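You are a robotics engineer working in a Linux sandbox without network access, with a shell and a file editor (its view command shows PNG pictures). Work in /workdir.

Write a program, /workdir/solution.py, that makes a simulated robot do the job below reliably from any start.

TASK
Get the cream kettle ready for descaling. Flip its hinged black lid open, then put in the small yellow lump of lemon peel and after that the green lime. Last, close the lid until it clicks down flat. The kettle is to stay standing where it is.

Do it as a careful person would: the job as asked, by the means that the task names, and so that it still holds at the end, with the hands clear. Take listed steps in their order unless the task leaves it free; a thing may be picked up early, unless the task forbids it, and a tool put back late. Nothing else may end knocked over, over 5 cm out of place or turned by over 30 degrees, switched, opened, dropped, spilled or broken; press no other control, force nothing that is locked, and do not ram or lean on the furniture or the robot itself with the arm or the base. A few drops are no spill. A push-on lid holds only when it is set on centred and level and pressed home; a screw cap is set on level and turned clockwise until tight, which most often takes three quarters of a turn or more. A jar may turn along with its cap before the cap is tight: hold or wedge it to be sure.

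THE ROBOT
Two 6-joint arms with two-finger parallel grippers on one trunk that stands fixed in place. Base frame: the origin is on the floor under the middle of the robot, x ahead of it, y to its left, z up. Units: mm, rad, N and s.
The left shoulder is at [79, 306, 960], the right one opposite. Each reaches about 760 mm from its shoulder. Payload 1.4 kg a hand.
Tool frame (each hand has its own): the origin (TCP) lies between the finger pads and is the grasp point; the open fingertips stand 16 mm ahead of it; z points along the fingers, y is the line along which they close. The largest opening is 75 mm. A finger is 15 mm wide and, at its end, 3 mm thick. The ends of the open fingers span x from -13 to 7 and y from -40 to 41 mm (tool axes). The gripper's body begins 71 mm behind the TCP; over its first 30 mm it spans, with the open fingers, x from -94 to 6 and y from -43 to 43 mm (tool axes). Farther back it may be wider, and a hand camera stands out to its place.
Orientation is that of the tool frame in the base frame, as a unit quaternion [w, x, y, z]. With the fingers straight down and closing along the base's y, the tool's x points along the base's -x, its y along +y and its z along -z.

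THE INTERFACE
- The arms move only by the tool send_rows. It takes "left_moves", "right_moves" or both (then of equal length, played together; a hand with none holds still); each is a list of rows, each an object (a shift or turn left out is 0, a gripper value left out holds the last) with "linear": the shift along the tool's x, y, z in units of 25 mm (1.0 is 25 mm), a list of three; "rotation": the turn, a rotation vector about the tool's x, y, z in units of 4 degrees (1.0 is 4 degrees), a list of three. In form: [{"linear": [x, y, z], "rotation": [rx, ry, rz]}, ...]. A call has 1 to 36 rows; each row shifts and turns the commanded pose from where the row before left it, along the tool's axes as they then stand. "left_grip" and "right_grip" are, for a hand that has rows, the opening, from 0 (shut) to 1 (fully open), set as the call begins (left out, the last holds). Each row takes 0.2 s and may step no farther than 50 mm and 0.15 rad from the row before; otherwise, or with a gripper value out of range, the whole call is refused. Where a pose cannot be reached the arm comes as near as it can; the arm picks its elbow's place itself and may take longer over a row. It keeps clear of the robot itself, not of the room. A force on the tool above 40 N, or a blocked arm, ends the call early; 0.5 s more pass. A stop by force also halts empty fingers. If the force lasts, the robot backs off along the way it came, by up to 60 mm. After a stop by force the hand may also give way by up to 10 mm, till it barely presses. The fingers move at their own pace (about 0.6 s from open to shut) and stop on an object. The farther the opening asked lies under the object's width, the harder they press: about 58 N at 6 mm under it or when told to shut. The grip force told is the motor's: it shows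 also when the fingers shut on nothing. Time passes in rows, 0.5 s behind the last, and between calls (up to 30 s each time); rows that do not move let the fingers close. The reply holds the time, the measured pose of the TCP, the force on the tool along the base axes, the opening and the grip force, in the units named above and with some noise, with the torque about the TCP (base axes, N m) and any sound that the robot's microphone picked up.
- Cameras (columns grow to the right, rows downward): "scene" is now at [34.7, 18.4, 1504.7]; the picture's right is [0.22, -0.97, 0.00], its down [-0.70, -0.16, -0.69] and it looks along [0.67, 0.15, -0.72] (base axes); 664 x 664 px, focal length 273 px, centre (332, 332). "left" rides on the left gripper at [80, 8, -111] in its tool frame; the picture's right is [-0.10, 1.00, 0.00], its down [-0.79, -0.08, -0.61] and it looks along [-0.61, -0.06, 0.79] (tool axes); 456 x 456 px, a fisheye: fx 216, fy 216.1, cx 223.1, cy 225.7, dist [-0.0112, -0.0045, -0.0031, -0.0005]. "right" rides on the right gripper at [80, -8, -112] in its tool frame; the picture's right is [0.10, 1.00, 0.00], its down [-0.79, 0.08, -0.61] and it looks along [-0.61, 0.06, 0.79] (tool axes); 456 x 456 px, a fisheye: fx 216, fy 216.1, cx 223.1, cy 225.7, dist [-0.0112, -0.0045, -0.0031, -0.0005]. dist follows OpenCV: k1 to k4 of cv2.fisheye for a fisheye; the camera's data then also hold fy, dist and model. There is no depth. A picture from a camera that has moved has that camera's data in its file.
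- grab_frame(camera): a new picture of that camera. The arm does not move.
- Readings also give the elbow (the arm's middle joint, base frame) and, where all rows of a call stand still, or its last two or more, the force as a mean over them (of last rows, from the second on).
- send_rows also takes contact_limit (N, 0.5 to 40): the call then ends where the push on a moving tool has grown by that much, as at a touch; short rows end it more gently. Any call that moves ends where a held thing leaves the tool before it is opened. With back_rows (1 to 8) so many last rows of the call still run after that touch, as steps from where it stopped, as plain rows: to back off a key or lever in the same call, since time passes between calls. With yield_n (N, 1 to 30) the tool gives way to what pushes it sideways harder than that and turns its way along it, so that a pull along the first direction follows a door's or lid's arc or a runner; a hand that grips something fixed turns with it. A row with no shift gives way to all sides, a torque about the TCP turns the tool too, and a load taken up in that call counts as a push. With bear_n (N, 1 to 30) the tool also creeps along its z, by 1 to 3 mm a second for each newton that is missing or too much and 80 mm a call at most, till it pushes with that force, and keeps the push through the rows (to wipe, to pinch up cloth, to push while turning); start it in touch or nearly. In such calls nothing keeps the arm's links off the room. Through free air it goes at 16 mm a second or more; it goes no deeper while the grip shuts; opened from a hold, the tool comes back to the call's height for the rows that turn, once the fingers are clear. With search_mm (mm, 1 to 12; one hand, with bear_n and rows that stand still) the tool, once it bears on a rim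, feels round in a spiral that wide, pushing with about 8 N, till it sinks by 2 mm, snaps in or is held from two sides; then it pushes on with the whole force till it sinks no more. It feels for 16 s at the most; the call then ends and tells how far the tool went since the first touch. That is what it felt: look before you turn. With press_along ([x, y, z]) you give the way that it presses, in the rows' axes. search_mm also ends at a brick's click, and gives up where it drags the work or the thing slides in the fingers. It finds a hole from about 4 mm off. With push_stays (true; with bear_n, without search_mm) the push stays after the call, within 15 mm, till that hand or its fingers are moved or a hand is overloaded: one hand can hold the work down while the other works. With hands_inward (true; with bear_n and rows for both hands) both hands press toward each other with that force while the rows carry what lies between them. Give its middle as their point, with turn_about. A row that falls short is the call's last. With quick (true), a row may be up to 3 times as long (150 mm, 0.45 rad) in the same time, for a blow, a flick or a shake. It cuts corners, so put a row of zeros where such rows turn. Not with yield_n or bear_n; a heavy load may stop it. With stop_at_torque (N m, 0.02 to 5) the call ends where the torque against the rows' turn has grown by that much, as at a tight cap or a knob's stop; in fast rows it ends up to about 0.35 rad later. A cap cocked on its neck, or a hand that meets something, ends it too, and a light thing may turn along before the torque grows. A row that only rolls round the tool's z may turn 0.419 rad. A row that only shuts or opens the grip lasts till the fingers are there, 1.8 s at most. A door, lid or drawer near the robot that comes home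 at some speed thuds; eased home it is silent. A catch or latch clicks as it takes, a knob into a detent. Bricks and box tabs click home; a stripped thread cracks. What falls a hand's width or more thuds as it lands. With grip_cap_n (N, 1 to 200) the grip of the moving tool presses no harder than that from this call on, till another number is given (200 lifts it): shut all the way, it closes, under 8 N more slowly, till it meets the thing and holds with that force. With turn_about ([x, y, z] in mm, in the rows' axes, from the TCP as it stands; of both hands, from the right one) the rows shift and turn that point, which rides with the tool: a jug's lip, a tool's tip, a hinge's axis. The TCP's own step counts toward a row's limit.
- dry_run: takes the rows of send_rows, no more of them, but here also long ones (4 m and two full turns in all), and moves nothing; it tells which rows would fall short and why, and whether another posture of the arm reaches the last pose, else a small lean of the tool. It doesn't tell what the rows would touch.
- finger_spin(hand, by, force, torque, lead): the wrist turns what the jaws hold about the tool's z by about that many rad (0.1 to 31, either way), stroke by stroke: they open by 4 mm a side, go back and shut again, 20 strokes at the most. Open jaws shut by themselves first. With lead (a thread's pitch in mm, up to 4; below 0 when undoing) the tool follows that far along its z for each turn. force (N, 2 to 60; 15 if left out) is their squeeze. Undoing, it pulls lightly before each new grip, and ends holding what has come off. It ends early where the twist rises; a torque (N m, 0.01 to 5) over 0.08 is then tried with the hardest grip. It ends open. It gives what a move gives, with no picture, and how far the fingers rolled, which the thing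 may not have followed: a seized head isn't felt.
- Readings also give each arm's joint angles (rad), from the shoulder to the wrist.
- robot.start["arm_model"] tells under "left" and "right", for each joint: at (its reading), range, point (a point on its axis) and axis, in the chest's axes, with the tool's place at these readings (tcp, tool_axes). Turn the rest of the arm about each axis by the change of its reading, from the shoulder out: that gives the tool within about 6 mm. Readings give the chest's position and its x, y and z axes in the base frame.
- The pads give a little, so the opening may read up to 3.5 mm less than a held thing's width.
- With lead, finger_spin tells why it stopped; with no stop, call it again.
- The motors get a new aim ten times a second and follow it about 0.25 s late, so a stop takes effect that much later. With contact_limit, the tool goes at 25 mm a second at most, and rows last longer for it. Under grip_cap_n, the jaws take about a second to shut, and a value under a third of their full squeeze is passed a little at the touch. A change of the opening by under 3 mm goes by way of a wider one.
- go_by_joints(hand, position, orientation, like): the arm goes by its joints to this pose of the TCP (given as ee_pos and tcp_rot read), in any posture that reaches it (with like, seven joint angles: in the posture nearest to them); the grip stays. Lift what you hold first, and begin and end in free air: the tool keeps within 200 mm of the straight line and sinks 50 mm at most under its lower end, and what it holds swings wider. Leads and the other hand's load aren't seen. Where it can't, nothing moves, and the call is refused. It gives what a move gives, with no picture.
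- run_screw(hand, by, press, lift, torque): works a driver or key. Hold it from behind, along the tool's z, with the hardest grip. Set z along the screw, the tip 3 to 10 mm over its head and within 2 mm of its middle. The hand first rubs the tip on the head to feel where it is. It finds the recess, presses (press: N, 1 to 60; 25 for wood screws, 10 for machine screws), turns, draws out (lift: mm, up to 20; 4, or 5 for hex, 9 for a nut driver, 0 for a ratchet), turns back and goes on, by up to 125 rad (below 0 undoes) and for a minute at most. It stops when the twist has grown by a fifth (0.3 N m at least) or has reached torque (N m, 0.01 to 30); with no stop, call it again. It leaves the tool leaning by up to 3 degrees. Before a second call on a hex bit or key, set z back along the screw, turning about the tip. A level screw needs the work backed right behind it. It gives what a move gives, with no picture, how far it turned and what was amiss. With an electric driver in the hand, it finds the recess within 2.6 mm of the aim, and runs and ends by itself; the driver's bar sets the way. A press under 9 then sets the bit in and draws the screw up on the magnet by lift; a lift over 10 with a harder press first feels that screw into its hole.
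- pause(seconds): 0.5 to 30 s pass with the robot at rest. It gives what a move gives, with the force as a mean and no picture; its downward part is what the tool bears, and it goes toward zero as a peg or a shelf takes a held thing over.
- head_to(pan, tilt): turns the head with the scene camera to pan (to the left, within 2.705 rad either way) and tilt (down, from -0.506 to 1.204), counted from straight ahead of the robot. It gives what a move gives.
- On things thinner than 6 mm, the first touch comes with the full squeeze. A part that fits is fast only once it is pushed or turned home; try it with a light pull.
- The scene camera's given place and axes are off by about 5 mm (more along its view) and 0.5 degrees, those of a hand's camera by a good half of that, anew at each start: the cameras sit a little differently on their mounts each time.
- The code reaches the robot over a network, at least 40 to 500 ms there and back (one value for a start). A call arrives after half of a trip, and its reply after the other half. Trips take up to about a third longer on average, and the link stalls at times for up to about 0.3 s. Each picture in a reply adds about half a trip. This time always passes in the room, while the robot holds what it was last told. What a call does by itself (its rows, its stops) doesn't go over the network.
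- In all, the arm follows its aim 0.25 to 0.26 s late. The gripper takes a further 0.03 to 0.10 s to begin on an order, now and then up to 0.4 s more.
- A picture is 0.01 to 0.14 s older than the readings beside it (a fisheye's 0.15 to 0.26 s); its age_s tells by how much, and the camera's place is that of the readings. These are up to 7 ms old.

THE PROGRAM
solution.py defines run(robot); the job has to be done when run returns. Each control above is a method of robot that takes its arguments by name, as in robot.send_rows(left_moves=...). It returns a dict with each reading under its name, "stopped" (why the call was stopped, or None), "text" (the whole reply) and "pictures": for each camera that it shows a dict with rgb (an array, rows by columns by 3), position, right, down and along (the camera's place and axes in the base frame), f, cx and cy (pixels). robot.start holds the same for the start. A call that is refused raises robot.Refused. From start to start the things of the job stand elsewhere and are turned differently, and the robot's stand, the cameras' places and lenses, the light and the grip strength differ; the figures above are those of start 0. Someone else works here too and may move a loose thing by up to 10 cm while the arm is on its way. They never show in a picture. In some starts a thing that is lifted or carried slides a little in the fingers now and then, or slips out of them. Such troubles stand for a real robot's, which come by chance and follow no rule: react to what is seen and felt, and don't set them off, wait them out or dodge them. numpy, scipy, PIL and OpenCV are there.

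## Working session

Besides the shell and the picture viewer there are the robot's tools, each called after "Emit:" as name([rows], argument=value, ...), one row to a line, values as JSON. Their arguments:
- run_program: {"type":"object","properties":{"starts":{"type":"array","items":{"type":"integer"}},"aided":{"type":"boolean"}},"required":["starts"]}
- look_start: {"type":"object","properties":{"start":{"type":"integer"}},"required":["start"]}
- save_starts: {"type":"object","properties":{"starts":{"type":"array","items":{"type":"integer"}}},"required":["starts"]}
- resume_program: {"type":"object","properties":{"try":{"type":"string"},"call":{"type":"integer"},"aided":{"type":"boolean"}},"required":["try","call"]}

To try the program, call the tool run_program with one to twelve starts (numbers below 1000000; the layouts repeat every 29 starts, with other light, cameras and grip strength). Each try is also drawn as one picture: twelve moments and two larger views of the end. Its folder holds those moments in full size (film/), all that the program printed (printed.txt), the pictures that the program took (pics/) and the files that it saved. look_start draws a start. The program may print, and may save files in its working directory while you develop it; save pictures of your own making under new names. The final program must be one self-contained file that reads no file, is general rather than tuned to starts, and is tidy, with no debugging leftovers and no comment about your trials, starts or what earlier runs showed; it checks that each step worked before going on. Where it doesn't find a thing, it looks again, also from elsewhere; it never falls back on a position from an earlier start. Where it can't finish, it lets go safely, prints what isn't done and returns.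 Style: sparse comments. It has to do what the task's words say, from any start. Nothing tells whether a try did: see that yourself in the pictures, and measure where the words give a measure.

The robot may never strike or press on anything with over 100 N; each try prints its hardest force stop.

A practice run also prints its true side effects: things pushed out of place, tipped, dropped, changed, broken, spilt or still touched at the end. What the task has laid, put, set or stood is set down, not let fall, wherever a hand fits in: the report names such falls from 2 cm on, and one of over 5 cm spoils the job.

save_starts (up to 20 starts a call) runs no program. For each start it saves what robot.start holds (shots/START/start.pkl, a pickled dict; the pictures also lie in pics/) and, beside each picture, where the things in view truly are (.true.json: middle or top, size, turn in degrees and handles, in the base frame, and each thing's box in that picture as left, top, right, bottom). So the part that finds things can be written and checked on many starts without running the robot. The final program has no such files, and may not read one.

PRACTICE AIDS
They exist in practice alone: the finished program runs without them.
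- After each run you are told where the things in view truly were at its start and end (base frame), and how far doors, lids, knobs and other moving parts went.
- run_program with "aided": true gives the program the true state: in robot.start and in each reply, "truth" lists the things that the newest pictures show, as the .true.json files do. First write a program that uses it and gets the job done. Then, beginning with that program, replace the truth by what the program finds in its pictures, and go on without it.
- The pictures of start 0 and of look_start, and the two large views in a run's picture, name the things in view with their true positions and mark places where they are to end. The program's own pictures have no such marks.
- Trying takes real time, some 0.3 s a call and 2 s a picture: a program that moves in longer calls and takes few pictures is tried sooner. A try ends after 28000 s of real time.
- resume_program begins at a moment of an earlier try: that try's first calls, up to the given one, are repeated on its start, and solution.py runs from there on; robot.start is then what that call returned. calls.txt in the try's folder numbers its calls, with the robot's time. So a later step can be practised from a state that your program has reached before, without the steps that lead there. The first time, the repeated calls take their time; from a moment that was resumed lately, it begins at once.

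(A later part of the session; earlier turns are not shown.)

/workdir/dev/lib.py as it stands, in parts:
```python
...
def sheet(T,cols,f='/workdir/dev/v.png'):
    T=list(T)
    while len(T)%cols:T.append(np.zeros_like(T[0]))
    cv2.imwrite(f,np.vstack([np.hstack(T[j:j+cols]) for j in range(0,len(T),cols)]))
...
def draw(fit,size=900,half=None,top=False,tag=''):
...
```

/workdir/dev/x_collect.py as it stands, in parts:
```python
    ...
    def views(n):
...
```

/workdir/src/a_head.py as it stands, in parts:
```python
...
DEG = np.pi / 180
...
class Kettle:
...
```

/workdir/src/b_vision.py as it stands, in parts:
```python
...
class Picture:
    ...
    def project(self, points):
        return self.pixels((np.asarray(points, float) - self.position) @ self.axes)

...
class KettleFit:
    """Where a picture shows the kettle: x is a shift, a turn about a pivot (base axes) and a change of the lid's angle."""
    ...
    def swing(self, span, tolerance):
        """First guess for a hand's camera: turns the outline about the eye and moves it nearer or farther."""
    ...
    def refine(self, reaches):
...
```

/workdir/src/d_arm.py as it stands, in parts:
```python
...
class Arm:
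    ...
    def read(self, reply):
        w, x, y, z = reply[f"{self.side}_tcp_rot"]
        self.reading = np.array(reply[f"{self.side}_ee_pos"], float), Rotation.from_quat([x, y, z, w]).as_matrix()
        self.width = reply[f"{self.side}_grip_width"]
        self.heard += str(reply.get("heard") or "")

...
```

```bash
cd /workdir; cat dev/hook.py dev/lib.py dev/mv.py dev/x_collect.py; ls dev runs
```

```text
# ---- dev only
import pickle, time, traceback
np.set_printoptions(precision=1, suppress=True, linewidth=200)
_S = dict(truth={}, n=0, t=0, fits=[], calls=0)
def _f(x):
    if isinstance(x, (float, np.floating)): return f"{x:.2f}"
    if isinstance(x, dict): return "{" + " ".join(f"{k}={_f(v)}" for k, v in x.items()) + "}"
    if isinstance(x, (list, tuple)): return "(" + " ".join(map(_f, x)) + ")"
    if isinstance(x, np.ndarray) and x.shape == (3, 3): return _ang(x)
    if isinstance(x, Plan): return _f(vars(x))
    return str(x)
def _ang(R):
    h = np.arctan2(R[1, 2], R[0, 2]); p = -np.arcsin(R[2, 2]); L = aim(h, p).T @ R
    return "hpr" + str(np.round(np.degrees([h, p, np.arctan2(L[1, 0], L[0, 0])])).astype(int).tolist())
def dbg(*a): print(f"[{_S['calls']} {_S['t']:.0f}s]", *map(_f, a))
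def dbg_plan(p): dbg("plan", p)
def _truth():
    T = _S['truth']; o = ''
    if 'kettle' in T:
        k = T['kettle']; y = k['yaw'] * DEG
        o += f" TRUE foot {np.array(k['centre']) - [31 * np.cos(y), 31 * np.sin(y), 98]} yaw {k['yaw']:.0f}"
    if 'kettle lid' in T: o += f" lid {T['kettle lid']['now']}"
    return o
def dbg_fit(tag, fit):
    dbg(tag, f"q {fit.quality:.2f} lq {fit.lid_quality:.2f} shift {fit.x[:3]} turn {fit.x[3:6] / DEG} lid {fit.lid / DEG:.1f}" + _truth())
    if hasattr(fit, 'debug'):
        points, part, pixels, normals, miss, w = fit.debug
        im = cv2.resize(fit.picture.rgb[:, :, ::-1].astype(np.uint8), None, fx=2, fy=2)
        im[cv2.resize(fit.picture.usable, None, fx=2, fy=2) == 0, 0] = 120
        for p, m, ww in zip(pixels, miss, w):
            cv2.circle(im, tuple(int(v) for v in np.round(2 * p + .5)), 1, (0, 255, 0) if abs(m) < 1.3 and ww > .3 else (0, 0, 255), -1)
        if fit.picture.dist is None:
            c = (2 * pixels.mean(0)).astype(int); im = im[max(c[1] - 250, 0):c[1] + 250, max(c[0] - 250, 0):c[0] + 250]
        else: im = im[::-1, ::-1]
        cv2.imwrite(f"fit_{_S['calls']:03d}.jpg", im)
    _S['fits'].append(dict(call=_S['calls'], tag=tag, kettle=(fit.kettle.foot, fit.kettle.yaw, fit.kettle.lid), pivot=fit.pivot, x=fit.x, spread=fit.spread,
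                           data=_S['pic'], usable=np.packbits(fit.picture.usable), truth=dict(_S['truth']), quality=fit.quality))
def dbg_room(r):
    dbg("room", r.kettle.foot, f"yaw {r.kettle.yaw / DEG:.1f}", {n: (t.centre, _S['truth'].get(n, {}).get('centre')) for n, t in r.things.items()})
def dbg_look(arm, tag):
    if LOOKS: arm.robot.grab_frame(camera=arm.side); dbg(tag, _truth())
class _Spy:
    def __init__(s, r): s.r = r; s.start = r.start; s.Refused = r.Refused
    def __getattr__(s, name):
        def call(**k):
            o = getattr(s.r, name)(**k); _S['calls'] += 1; _S['t'] = o.get('time', _S['t'])
            if o.get('pictures'):
                _S['pic'] = list(o['pictures'].values())[0]
                for t in o.get('truth') or []: _S['truth'][t['name']] = t
            odd = [key for key in o if 'reach' in key]
            if name == 'send_rows':
                side = 'left' if 'left_moves' in k else 'right'
                if VERBOSE or o['stopped'] or odd or o.get('heard') or side + '_grip' in k:
                    dbg('  ', side, len(k[side + '_moves']), 'rows', np.array(o[side + '_ee_pos']), 'F', np.array(o[side + '_force']), 'w', o[side + '_grip_width'], o.get('heard') or '', o['stopped'] or '', odd or '')
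            return o
        return call
_run = run
def run(robot):
    t0 = time.process_time()
    try: _run(_Spy(robot))
    except Exception: print(traceback.format_exc())
    finally:
        pickle.dump(_S['fits'], open('fits.pkl', 'wb')); print('cpu', round(time.process_time() - t0), 'calls', _S['calls'], 'time', _S['t'])
import sys,pickle,json,time,glob,os
exec(''.join(open('/workdir/src/'+f).read() for f in ['a_head.py','b_vision.py','b2_things.py','c_plan.py']))
np.set_printoptions(precision=1,suppress=True,linewidth=170)
def load_pic(png):
    d=json.load(open(png[:-4]+'.json'));d['rgb']=cv2.imread(png)[:,:,::-1];return d
def sheet(T,cols,f='/workdir/dev/v.png'):
    T=list(T)
    while len(T)%cols:T.append(np.zeros_like(T[0]))
    cv2.imwrite(f,np.vstack([np.hstack(T[j:j+cols]) for j in range(0,len(T),cols)]))
def wrap(a): return (a+np.pi)%(2*np.pi)-np.pi
def draw(fit,size=900,half=None,top=False,tag=''):
    points,part,pixels,normals,miss,w=fit.debug
    sel=pixels[part<=NECK] if top else pixels
    c=(sel.min(0)+sel.max(0))/2;half=half or (sel.max(0)-sel.min(0)).max()/2+12;k=size/2/half
    s=-1 if fit.picture.dist is not None else 1
    M=np.array([[s*k,0,size/2-s*k*c[0]],[0,s*k,size/2-s*k*c[1]]],float)
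    im=cv2.warpAffine((255*(fit.picture.rgb[:,:,::-1]/255)**0.7).astype(np.uint8),M,(size,size),flags=cv2.INTER_CUBIC)
    for p,m,ww in zip(pixels,miss,w):
        cv2.circle(im,tuple(np.round(M@[p[0],p[1],1]).astype(int)),2,(0,255,0) if abs(m)<1.3 and ww>.3 else (0,0,255),-1)
    cv2.putText(im,tag+f' q{fit.quality:.2f}',(5,20),0,0.7,(0,255,255),2)
    return im
def fit_of(rec):
    pic=Picture(rec['data']);pic.usable=np.unpackbits(rec['usable'])[:pic.usable.size].reshape(pic.usable.shape)
    return KettleFit(pic,Kettle(*rec['kettle']),rec['pivot'],rec['spread'],rec['x'])
import sys,cv2,numpy as np,glob,os
# mv.py size cols files...  (no turning for fit_*.jpg; hand pngs are turned upright)
sz=int(sys.argv[1]);cols=int(sys.argv[2]);T=[]
for g in sys.argv[3:]:
    im=cv2.imread(g)
    if g.endswith(('left.png','right.png')): im=im[::-1,::-1]
    im=cv2.resize(np.ascontiguousarray(im),(sz,sz),interpolation=cv2.INTER_AREA if im.shape[0]>sz else cv2.INTER_CUBIC)
    cv2.putText(im,g.split('/')[-3 if 'pics' in g else -2][:3]+' '+os.path.basename(g)[:-4],(5,20),0,0.6,(0,255,255),2);T.append(im)
while len(T)%cols:T.append(np.zeros_like(T[0]))
cv2.imwrite('/workdir/dev/v.png',np.vstack([np.hstack(T[j:j+cols]) for j in range(0,len(T),cols)]))
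def run(robot):
    job = Job(robot); job.raise_hands(); room = job.room; out = []
    rng = np.random.default_rng(1)
    T = _S['truth']; k = T['kettle']; y = k['yaw'] * DEG
    true = Kettle(np.array(k['centre']) - [31 * np.cos(y), 31 * np.sin(y), 98], y)
    def snap(arm, tag):
        pic = arm.look()
        out.append(dict(tag=tag, side=arm.side, data=_S['pic'], usable=np.packbits(pic.usable), pivot=arm.reading[0], axes=arm.reading[1], truth=dict(_S['truth']), foot=true.foot, yaw=true.yaw))
        pickle.dump(out, open('views.pkl', 'wb'))
    def views(n):
        for side in SIDES:
            arm = job.arms[side]
            toward = np.arctan2(*(true.foot - root(side))[1::-1])
            N = 3000
            h = toward + rng.uniform(-55, 55, N) * DEG; pt = rng.uniform(10, 50, N) * DEG; r = rng.uniform(-60, 60, N) * DEG
            axes = aim(h, pt, r)
            p = true.to_base([10, 0, 215]) - apply(axes, np.stack([rng.uniform(-5, 70, N), 0 * h, rng.uniform(50, 140, N)], -1))
            q, slack = inverse(side, p, axes)
            ok = np.flatnonzero((slack > .1) & (room.gap(side, q, 75).min(-1) > 25))[:n]
            for i in sorted(ok, key=lambda i: h[i]):
                arm.travel(p[i], axes[i], 75); snap(arm, 'kettle')
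            arm.park()
    views(3)
    for side, name in (('left', PEEL), ('right', LIME)):
        plan = plan_pick(room, side, name)
        if plan.cost < 3:
            arm = job.arms[side]; p = grasp_point(room.things[name], plan.axes, 3, plan.opening); hv = hover_over(p, plan.axes)
            arm.travel(p + 1.8 * (hv - p), plan.axes, 75); snap(arm, name)
            for s in (1, .4): arm.settle(p + s * (hv - p), plan.axes, 3, 1); snap(arm, name)
            arm.follow(hv, plan.axes); arm.park()
    job.attempt(job.open_lid, 2)
    views(3)
dev:
base.py
crops.py
e1.py
e2.py
e3.py
e4.py
e5.py
e6.py
hook.py
kin.py
lib.py
m0.png
m1.png
m2.png
mont.py
mv.py
o1.py
o2.py
plan0.py
summ.py
t1.py
t_col.py
t_one.py
t_plan.py
t_scene.py
t_scene2.py
t_things.py
v.png
view.py
x_collect.py
z.png
zoom.py

runs:
003_start0
004_start0
005_start0
006_start6
007_start15
008_start0
009_start0
014_start0
015_start1
015_start13
015_start16
015_start20
015_start3
```

```bash
cd /workdir; cat > dev/t_views.py <<'EOF'
exec(open('/workdir/dev/lib.py').read())
V=[]
for s in (1,3,13,16,20):
    for r in pickle.load(open(f'/workdir/runs/015_start{s}/views.pkl','rb')):
        r['start']=s;V.append(r)
if __name__=='__main__':
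    for i,r in enumerate(V):
        T=r['truth']
        print(i,r['start'],r['tag'],r['side'],T.get('kettle',{}).get('centre'),T.get('kettle',{}).get('yaw'),T.get('kettle lid',{}).get('now'))
    print(V[0]['truth'])
    K=[r for r in V if r['tag']=='kettle']
    T=[]
    for r in K[::3][:20]:
        im=np.ascontiguousarray(np.asarray(r['data']['rgb'])[::-1,::-1,::-1]);T.append(cv2.resize(im,(380,380)))
    sheet(T,5)
EOF
python3 dev/t_views.py
```

```text
0 1 kettle left [557.0, -55.0, 1012.0] 81.0 -0.0
1 1 kettle left [557.0, -55.0, 1012.0] 81.0 -0.0
2 1 kettle left [557.0, -55.0, 1012.0] 81.0 -0.0
3 1 kettle right [557.0, -55.0, 1012.0] 81.0 -0.0
4 1 kettle right [557.0, -55.0, 1012.0] 81.0 -0.0
5 1 kettle right [557.0, -55.0, 1012.0] 81.0 -0.0
6 1 lemon peel left [557.0, -55.0, 1012.0] 81.0 -0.0
7 1 lemon peel left [557.0, -55.0, 1012.0] 81.0 -0.0
8 1 lemon peel left [557.0, -55.0, 1012.0] 81.0 -0.0
9 1 lime right [557.0, -55.0, 1012.0] 81.0 -0.0
10 1 lime right [557.0, -55.0, 1012.0] 81.0 -0.0
11 1 lime right [557.0, -55.0, 1012.0] 81.0 -0.0
12 1 kettle left [557.0, -55.0, 1012.0] 81.0 -0.0
13 1 kettle left [557.0, -55.0, 1012.0] 81.0 -0.0
14 1 kettle left [557.0, -55.0, 1012.0] 81.0 -0.0
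15 1 kettle right [557.0, -55.0, 1012.0] 81.0 -0.0
16 1 kettle right [557.0, -55.0, 1012.0] 81.0 -0.0
17 1 kettle right [557.0, -55.0, 1012.0] 81.0 -0.0
18 3 kettle left [412.0, -89.0, 1012.0] -94.0 -0.0
19 3 kettle left [412.0, -89.0, 1012.0] -94.0 -0.0
20 3 kettle left [412.0, -89.0, 1012.0] -94.0 -0.0
21 3 kettle right [412.0, -89.0, 1012.0] -94.0 -0.0
22 3 kettle right [412.0, -89.0, 1012.0] -94.0 -0.0
23 3 kettle right [412.0, -89.0, 1012.0] -94.0 -0.0
24 3 lemon peel left [412.0, -89.0, 1012.0] -94.0 -0.0
25 3 lemon peel left [412.0, -89.0, 1012.0] -94.0 -0.0
26 3 lemon peel left [412.0, -89.0, 1012.0] -94.0 -0.0
27 3 lime right [412.0, -89.0, 1012.0] -94.0 -0.0
28 3 lime right [412.0, -89.0, 1012.0] -94.0 -0.0
29 3 lime right [412.0, -89.0, 1012.0] -94.0 -0.0
30 3 kettle left [413.0, -90.0, 1012.0] -95.0 82.0
31 3 kettle left [413.0, -90.0, 1012.0] -95.0 82.0
32 3 kettle left [413.0, -90.0, 1012.0] -95.0 82.0
33 3 kettle right [413.0, -90.0, 1012.0] -95.0 82.0
34 3 kettle right [413.0, -90.0, 1012.0] -95.0 82.0
35 3 kettle right [413.0, -90.0, 1012.0] -95.0 82.0
36 13 kettle left [518.0, 44.0, 1012.0] -170.0 -0.0
37 13 kettle left [518.0, 44.0, 1012.0] -170.0 -0.0
38 13 kettle left [518.0, 44.0, 1012.0] -170.0 -0.0
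39 13 kettle right [518.0, 44.0, 1012.0] -170.0 -0.0
40 13 kettle right [518.0, 44.0, 1012.0] -170.0 -0.0
41 13 kettle right [518.0, 44.0, 1012.0] -170.0 -0.0
42 13 lemon peel left [518.0, 44.0, 1012.0] -170.0 -0.0
43 13 lemon peel left [518.0, 44.0, 1012.0] -170.0 -0.0
44 13 lemon peel left [518.0, 44.0, 1012.0] -170.0 -0.0
45 13 lime right [518.0, 44.0, 1012.0] -170.0 -0.0
46 13 lime right [518.0, 44.0, 1012.0] -170.0 -0.0
47 13 lime right [518.0, 44.0, 1012.0] -170.0 -0.0
48 13 kettle left [516.0, 43.0, 1012.0] -167.0 81.7
49 13 kettle left [516.0, 43.0, 1012.0] -167.0 81.7
50 13 kettle left [516.0, 43.0, 1012.0] -167.0 81.7
51 13 kettle right [516.0, 43.0, 1012.0] -167.0 81.7
52 13 kettle right [516.0, 43.0, 1012.0] -167.0 81.7
53 13 kettle right [516.0, 43.0, 1012.0] -167.0 81.7
54 16 kettle left [492.0, -18.0, 1012.0] -7.0 -0.0
55 16 kettle left [492.0, -18.0, 1012.0] -7.0 -0.0
56 16 kettle left [492.0, -18.0, 1012.0] -7.0 -0.0
57 16 kettle right [492.0, -18.0, 1012.0] -7.0 -0.0
58 16 kettle right [492.0, -18.0, 1012.0] -7.0 -0.0
59 16 kettle right [492.0, -18.0, 1012.0] -7.0 -0.0
60 16 lemon peel left [492.0, -18.0, 1012.0] -7.0 -0.0
61 16 lemon peel left [492.0, -18.0, 1012.0] -7.0 -0.0
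62 16 lemon peel left [492.0, -18.0, 1012.0] -7.0 -0.0
63 16 lime right [492.0, -18.0, 1012.0] -7.0 -0.0
64 16 lime right [492.0, -18.0, 1012.0] -7.0 -0.0
65 16 lime right [492.0, -18.0, 1012.0] -7.0 -0.0
66 16 kettle left [494.0, -17.0, 1012.0] -9.0 81.9
67 16 kettle left [494.0, -17.0, 1012.0] -9.0 81.9
68 16 kettle left [494.0, -17.0, 1012.0] -9.0 81.9
69 16 kettle right [494.0, -17.0, 1012.0] -9.0 81.9
70 16 kettle right [494.0, -17.0, 1012.0] -9.0 81.9
71 16 kettle right [494.0, -17.0, 1012.0] -9.0 81.9
72 20 kettle left [478.0, 15.0, 1012.0] 114.0 -0.0
73 20 kettle left [478.0, 15.0, 1012.0] 114.0 -0.0
74 20 kettle left [478.0, 15.0, 1012.0] 114.0 -0.0
75 20 kettle right [478.0, 15.0, 1012.0] 114.0 -0.0
76 20 kettle right [478.0, 15.0, 1012.0] 114.0 -0.0
77 20 kettle right [478.0, 15.0, 1012.0] 114.0 -0.0
78 20 lemon peel left [478.0, 15.0, 1012.0] 114.0 -0.0
79 20 lemon peel left [478.0, 15.0, 1012.0] 114.0 -0.0
80 20 lemon peel left [478.0, 15.0, 1012.0] 114.0 -0.0
81 20 lime right [478.0, 15.0, 1012.0] 114.0 -0.0
82 20 lime right [478.0, 15.0, 1012.0] 114.0 -0.0
83 20 lime right [478.0, 15.0, 1012.0] 114.0 -0.0
84 20 kettle left [475.0, 19.0, 1012.0] 119.0 81.9
85 20 kettle left [475.0, 19.0, 1012.0] 119.0 81.9
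86 20 kettle left [475.0, 19.0, 1012.0] 119.0 81.9
87 20 kettle right [475.0, 19.0, 1012.0] 119.0 81.9
88 20 kettle right [475.0, 19.0, 1012.0] 119.0 81.9
89 20 kettle right [475.0, 19.0, 1012.0] 119.0 81.9
{'kettle lid': {'name': 'kettle lid', 'centre': [552.0, -83.0, 1113.0], 'handles': [[550.0, -99.0, 1136.0]], 'moves': 'turns', 'axis': [-0.99, 0.15, 0.0], 'pivot': [561.0, -25.0, 1113.0], 'now': -0.0, 'shut_open': [0.0, 82.0]}, 'lemon peel': {'name': 'lemon peel', 'centre': [583.0, 133.0, 925.0], 'size': [32.0, 32.0, 22.0], 'yaw': 171.0, 'tilt': 0, 'foot_top_z': [914.0, 936.0]}, 'kettle': {'name': 'kettle', 'centre': [557.0, -55.0, 1012.0], 'size': [219.0, 156.0, 196.0], 'yaw': 81.0, 'tilt': 0, 'foot_top_z': [914.0, 1110.0], 'handles': [[571.0, 38.0, 1027.0]]}, 'lime': {'name': 'lime', 'centre': [660.0, -266.0, 937.0], 'size': [59.0, 48.0, 46.0], 'yaw': -73.0, 'tilt': 0, 'foot_top_z': [914.0, 960.0]}, 'carrot end': {'name': 'carrot end', 'centre': [409.0, -320.0, 925.0], 'size': [32.0, 32.0, 22.0], 'yaw': 0.0, 'tilt': 0, 'foot_top_z': [914.0, 936.0]}, 'kettle switch': {'name': 'kettle switch', 'centre': [656.0, -46.0, 936.0], 'handles': [[661.0, -44.0, 940.0]], 'moves': 'turns', 'axis': [-0.36, 0.93, 0.0], 'pivot': [619.0, -60.0, 936.0], 'now': -0.0, 'shut_open': [0.0, 14.0]}, 'blue dish cloth': {'name': 'blue dish cloth', 'centre': [752.0, -17.0, 915.0], 'corners': [[816.0, 73.0, 915.0], [661.0, 45.0, 915.0], [686.0, -110.0, 915.0], [841.0, -82.0, 915.0]], 'top_z': 916.0}}
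```

View /workdir/dev/v.png

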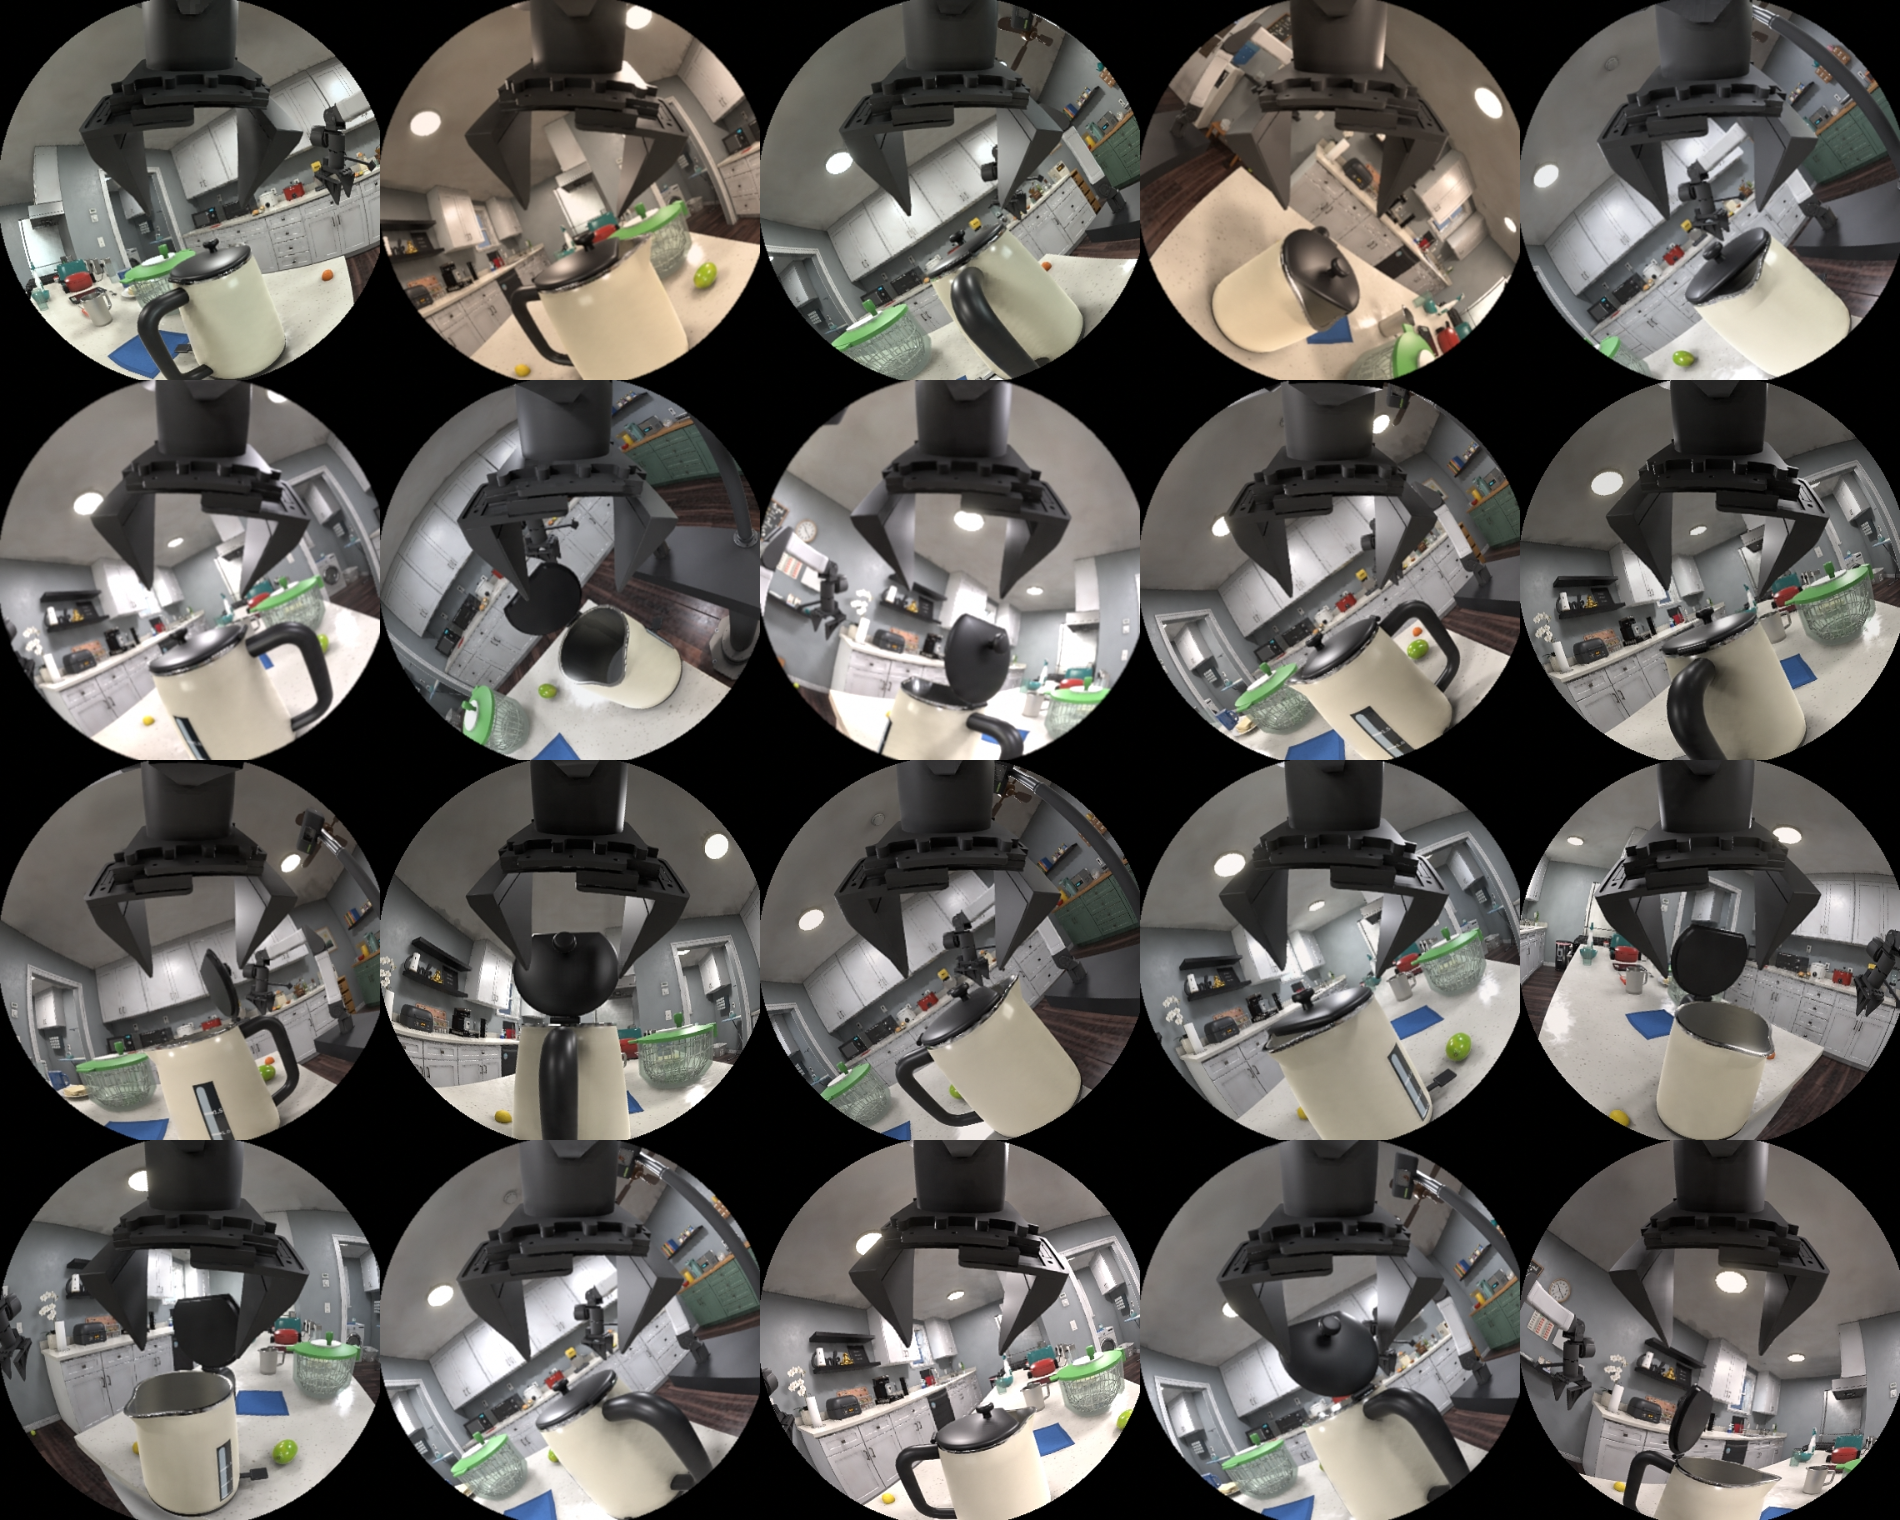

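```bash
cd /workdir; cat > dev/t_v2.py <<'EOF'
exec(open('/workdir/dev/t_views.py').read().split("if __name__")[0])
def kettle_of(r):
    T=r['truth'];k=T['kettle'];y=k['yaw']*DEG
    return Kettle(np.array(k['centre'])-[31*np.cos(y),31*np.sin(y),98],y,T['kettle lid']['now']*DEG)
def pic_of(r):
    pic=Picture(r['data']);pic.usable=np.unpackbits(r['usable'])[:pic.usable.size].reshape(pic.usable.shape);return pic
if __name__=='__main__':
    T=[]
    for i in map(int,sys.argv[1:]):
        r=V[i]
        f=KettleFit(pic_of(r),kettle_of(r),r['pivot'],[10,10,10,.06,.06,.06,1e-4]).swing(11*DEG,3.5).refine([6,5,4,3,2])
        print(i,f.x[:3],f.x[3:6]/DEG,f.quality)
        T.append(draw(f,900,tag=str(i)))
    sheet(T,2)
EOF
python3 dev/t_v2.py 21 48 84 69
```

```text
21 [11.3  4.2 -6.2] [-0.8  2.  -1.4] 0.6268656716417911
48 [ 0.9 -0.9  5.5] [ 0.6 -2.5 -0.4] 0.7098445595854922
84 [-7.4 -4.1 10. ] [ 0.1 -3.8 -1.3] 0.7183098591549296
69 [-4.2  7.8  7.8] [ 0.8 -3.  -0.4] 0.575
```

View /workdir/dev/v.png

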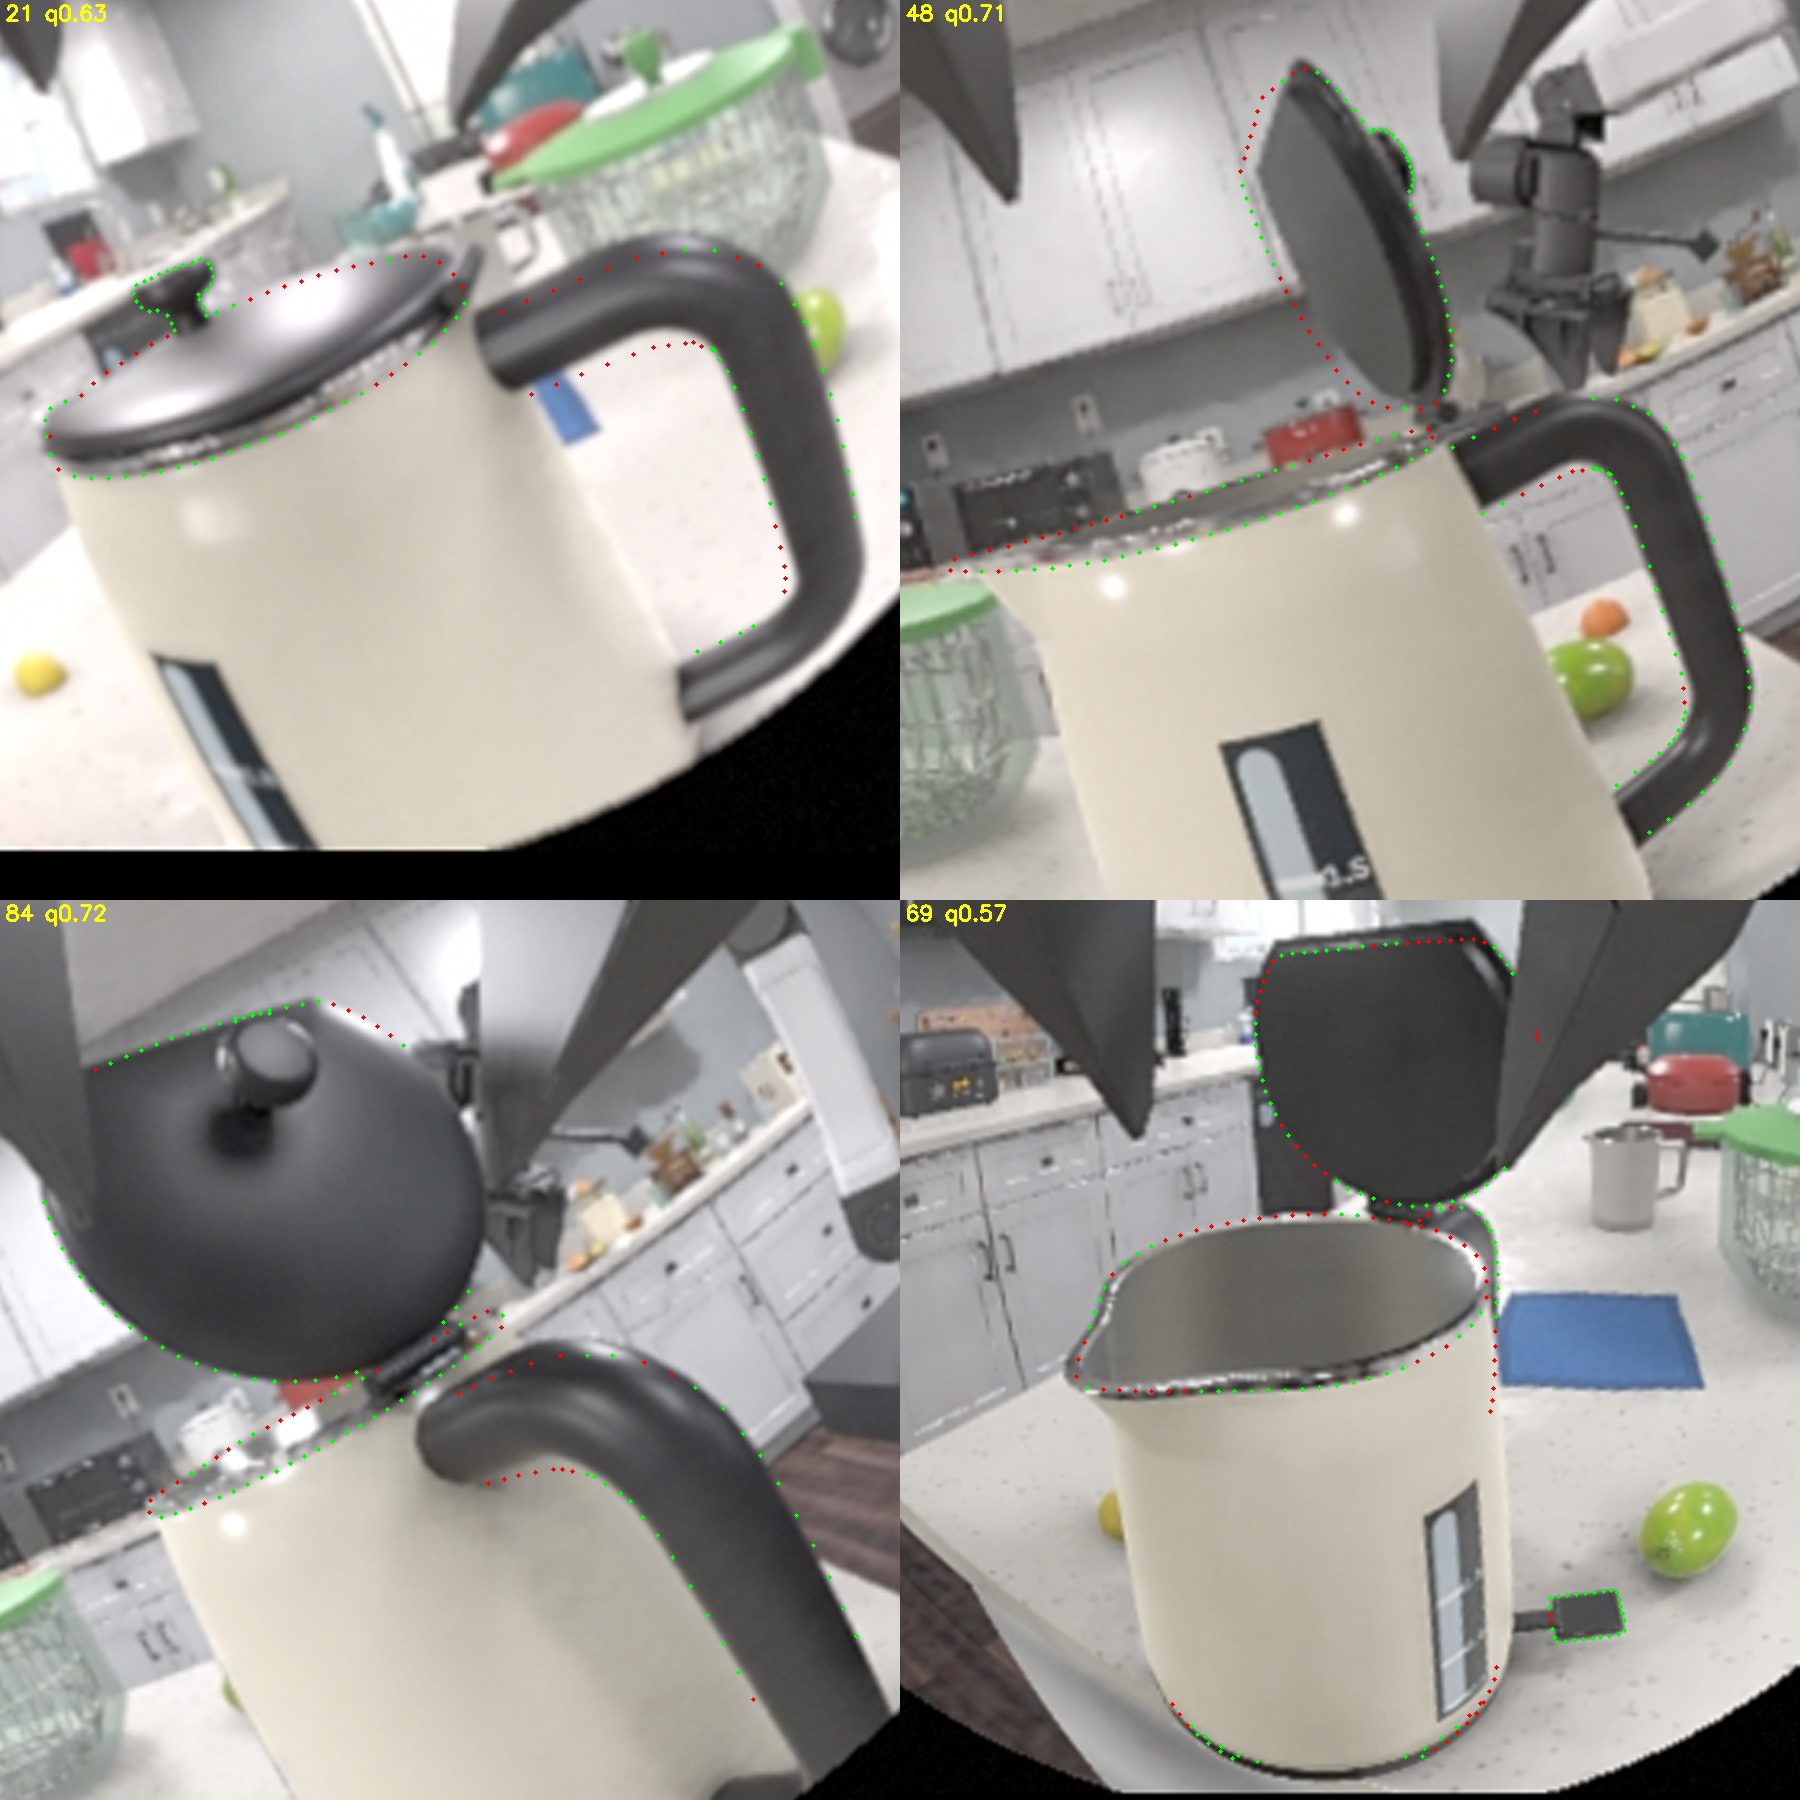

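```bash
cd /workdir; ls shots/1000/pics; cat shots/1000/pics/000_left.json; python3 - <<'EOF'
exec(open('/workdir/dev/lib.py').read())
T=[]
for s in range(1000,1012):
  for side in ('left',):
    st=pickle.load(open(f'shots/{s}/start.pkl','rb'))
    d=st['pictures'][side];pic=Picture(d)
    w,x,y,z=st[side+'_tcp_rot'];R=Rotation.from_quat([x,y,z,w]).as_matrix();p=np.array(st[side+'_ee_pos'])
    print(s,R.T@(pic.position-p),d['f'],d['cx'],d['cy'],st[side+'_grip_width'],np.round(R.T@pic.axes[:,2],3).tolist())
    k=3
    im=cv2.resize((255*(pic.rgb[:,:,::-1]/255)**0.6).astype(np.uint8),None,fx=k,fy=k,interpolation=cv2.INTER_CUBIC)
    W=st[side+'_grip_width']/2
    for pt in [(7,W,16),(7,-W,16),(-8,W,16),(-8,-W,16),(7,W,-55),(7,-W,-55),(8,45,-78),(8,-45,-78)]:
        q=pic.project(p+R@np.array(pt,float))
        cv2.circle(im,tuple(np.round(k*q+(k-1)/2).astype(int)),2,(0,0,255),-1)
    T.append(np.ascontiguousarray(im[170*k:400*k,80*k:380*k][::-1,::-1]))
sheet(T[:6],2)
EOF
```

```text
000_left.json
000_left.png
000_left.true.json
000_right.json
000_right.png
000_right.true.json
000_scene.json
000_scene.png
000_scene.true.json
{"position": [225.6, 307.5, 1144.4], "right": [0.1076, 0.9942, -0.0064], "down": [0.7823, -0.0808, 0.6177], "along": [0.6136, -0.0714, -0.7864], "f": 216.0, "cx": 223.1, "cy": 225.7, "fy": 216.1, "dist": [-0.0112, -0.0045, -0.0031, -0.0005], "model": "fisheye", "age_s": 0.22}1000 [  80.     8.2 -111.8] 216.0 223.1 225.7 74.9 [-0.608, -0.061, 0.792]
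1001 [  79.9    7.1 -111.7] 216.0 223.1 225.7 75.1 [-0.608, -0.058, 0.792]
1002 [  80.     7.2 -112.1] 216.0 223.1 225.7 75.0 [-0.608, -0.059, 0.791]
1003 [  80.6    7.8 -111.7] 216.0 223.1 225.7 75.0 [-0.609, -0.061, 0.791]
1004 [  80.     8.2 -111.8] 216.0 223.1 225.7 75.0 [-0.608, -0.063, 0.792]
1005 [  80.2    7.6 -111.9] 216.0 223.1 225.7 75.0 [-0.609, -0.062, 0.791]
1006 [  80.8    8.1 -111.1] 216.0 223.1 225.7 75.1 [-0.608, -0.058, 0.792]
1007 [  80.2    7.3 -111.8] 216.0 223.1 225.7 75.0 [-0.61, -0.06, 0.79]
1008 [  79.6    8.4 -112. ] 216.0 223.1 225.7 75.3 [-0.609, -0.06, 0.791]
1009 [  80.4    8.2 -111.7] 216.0 223.1 225.7 75.0 [-0.609, -0.06, 0.791]
1010 [  80.3    8.3 -111.7] 216.0 223.1 225.7 75.1 [-0.609, -0.057, 0.791]
1011 [  80.6    7.5 -111.5] 216.0 223.1 225.7 74.9 [-0.61, -0.062, 0.79]
```

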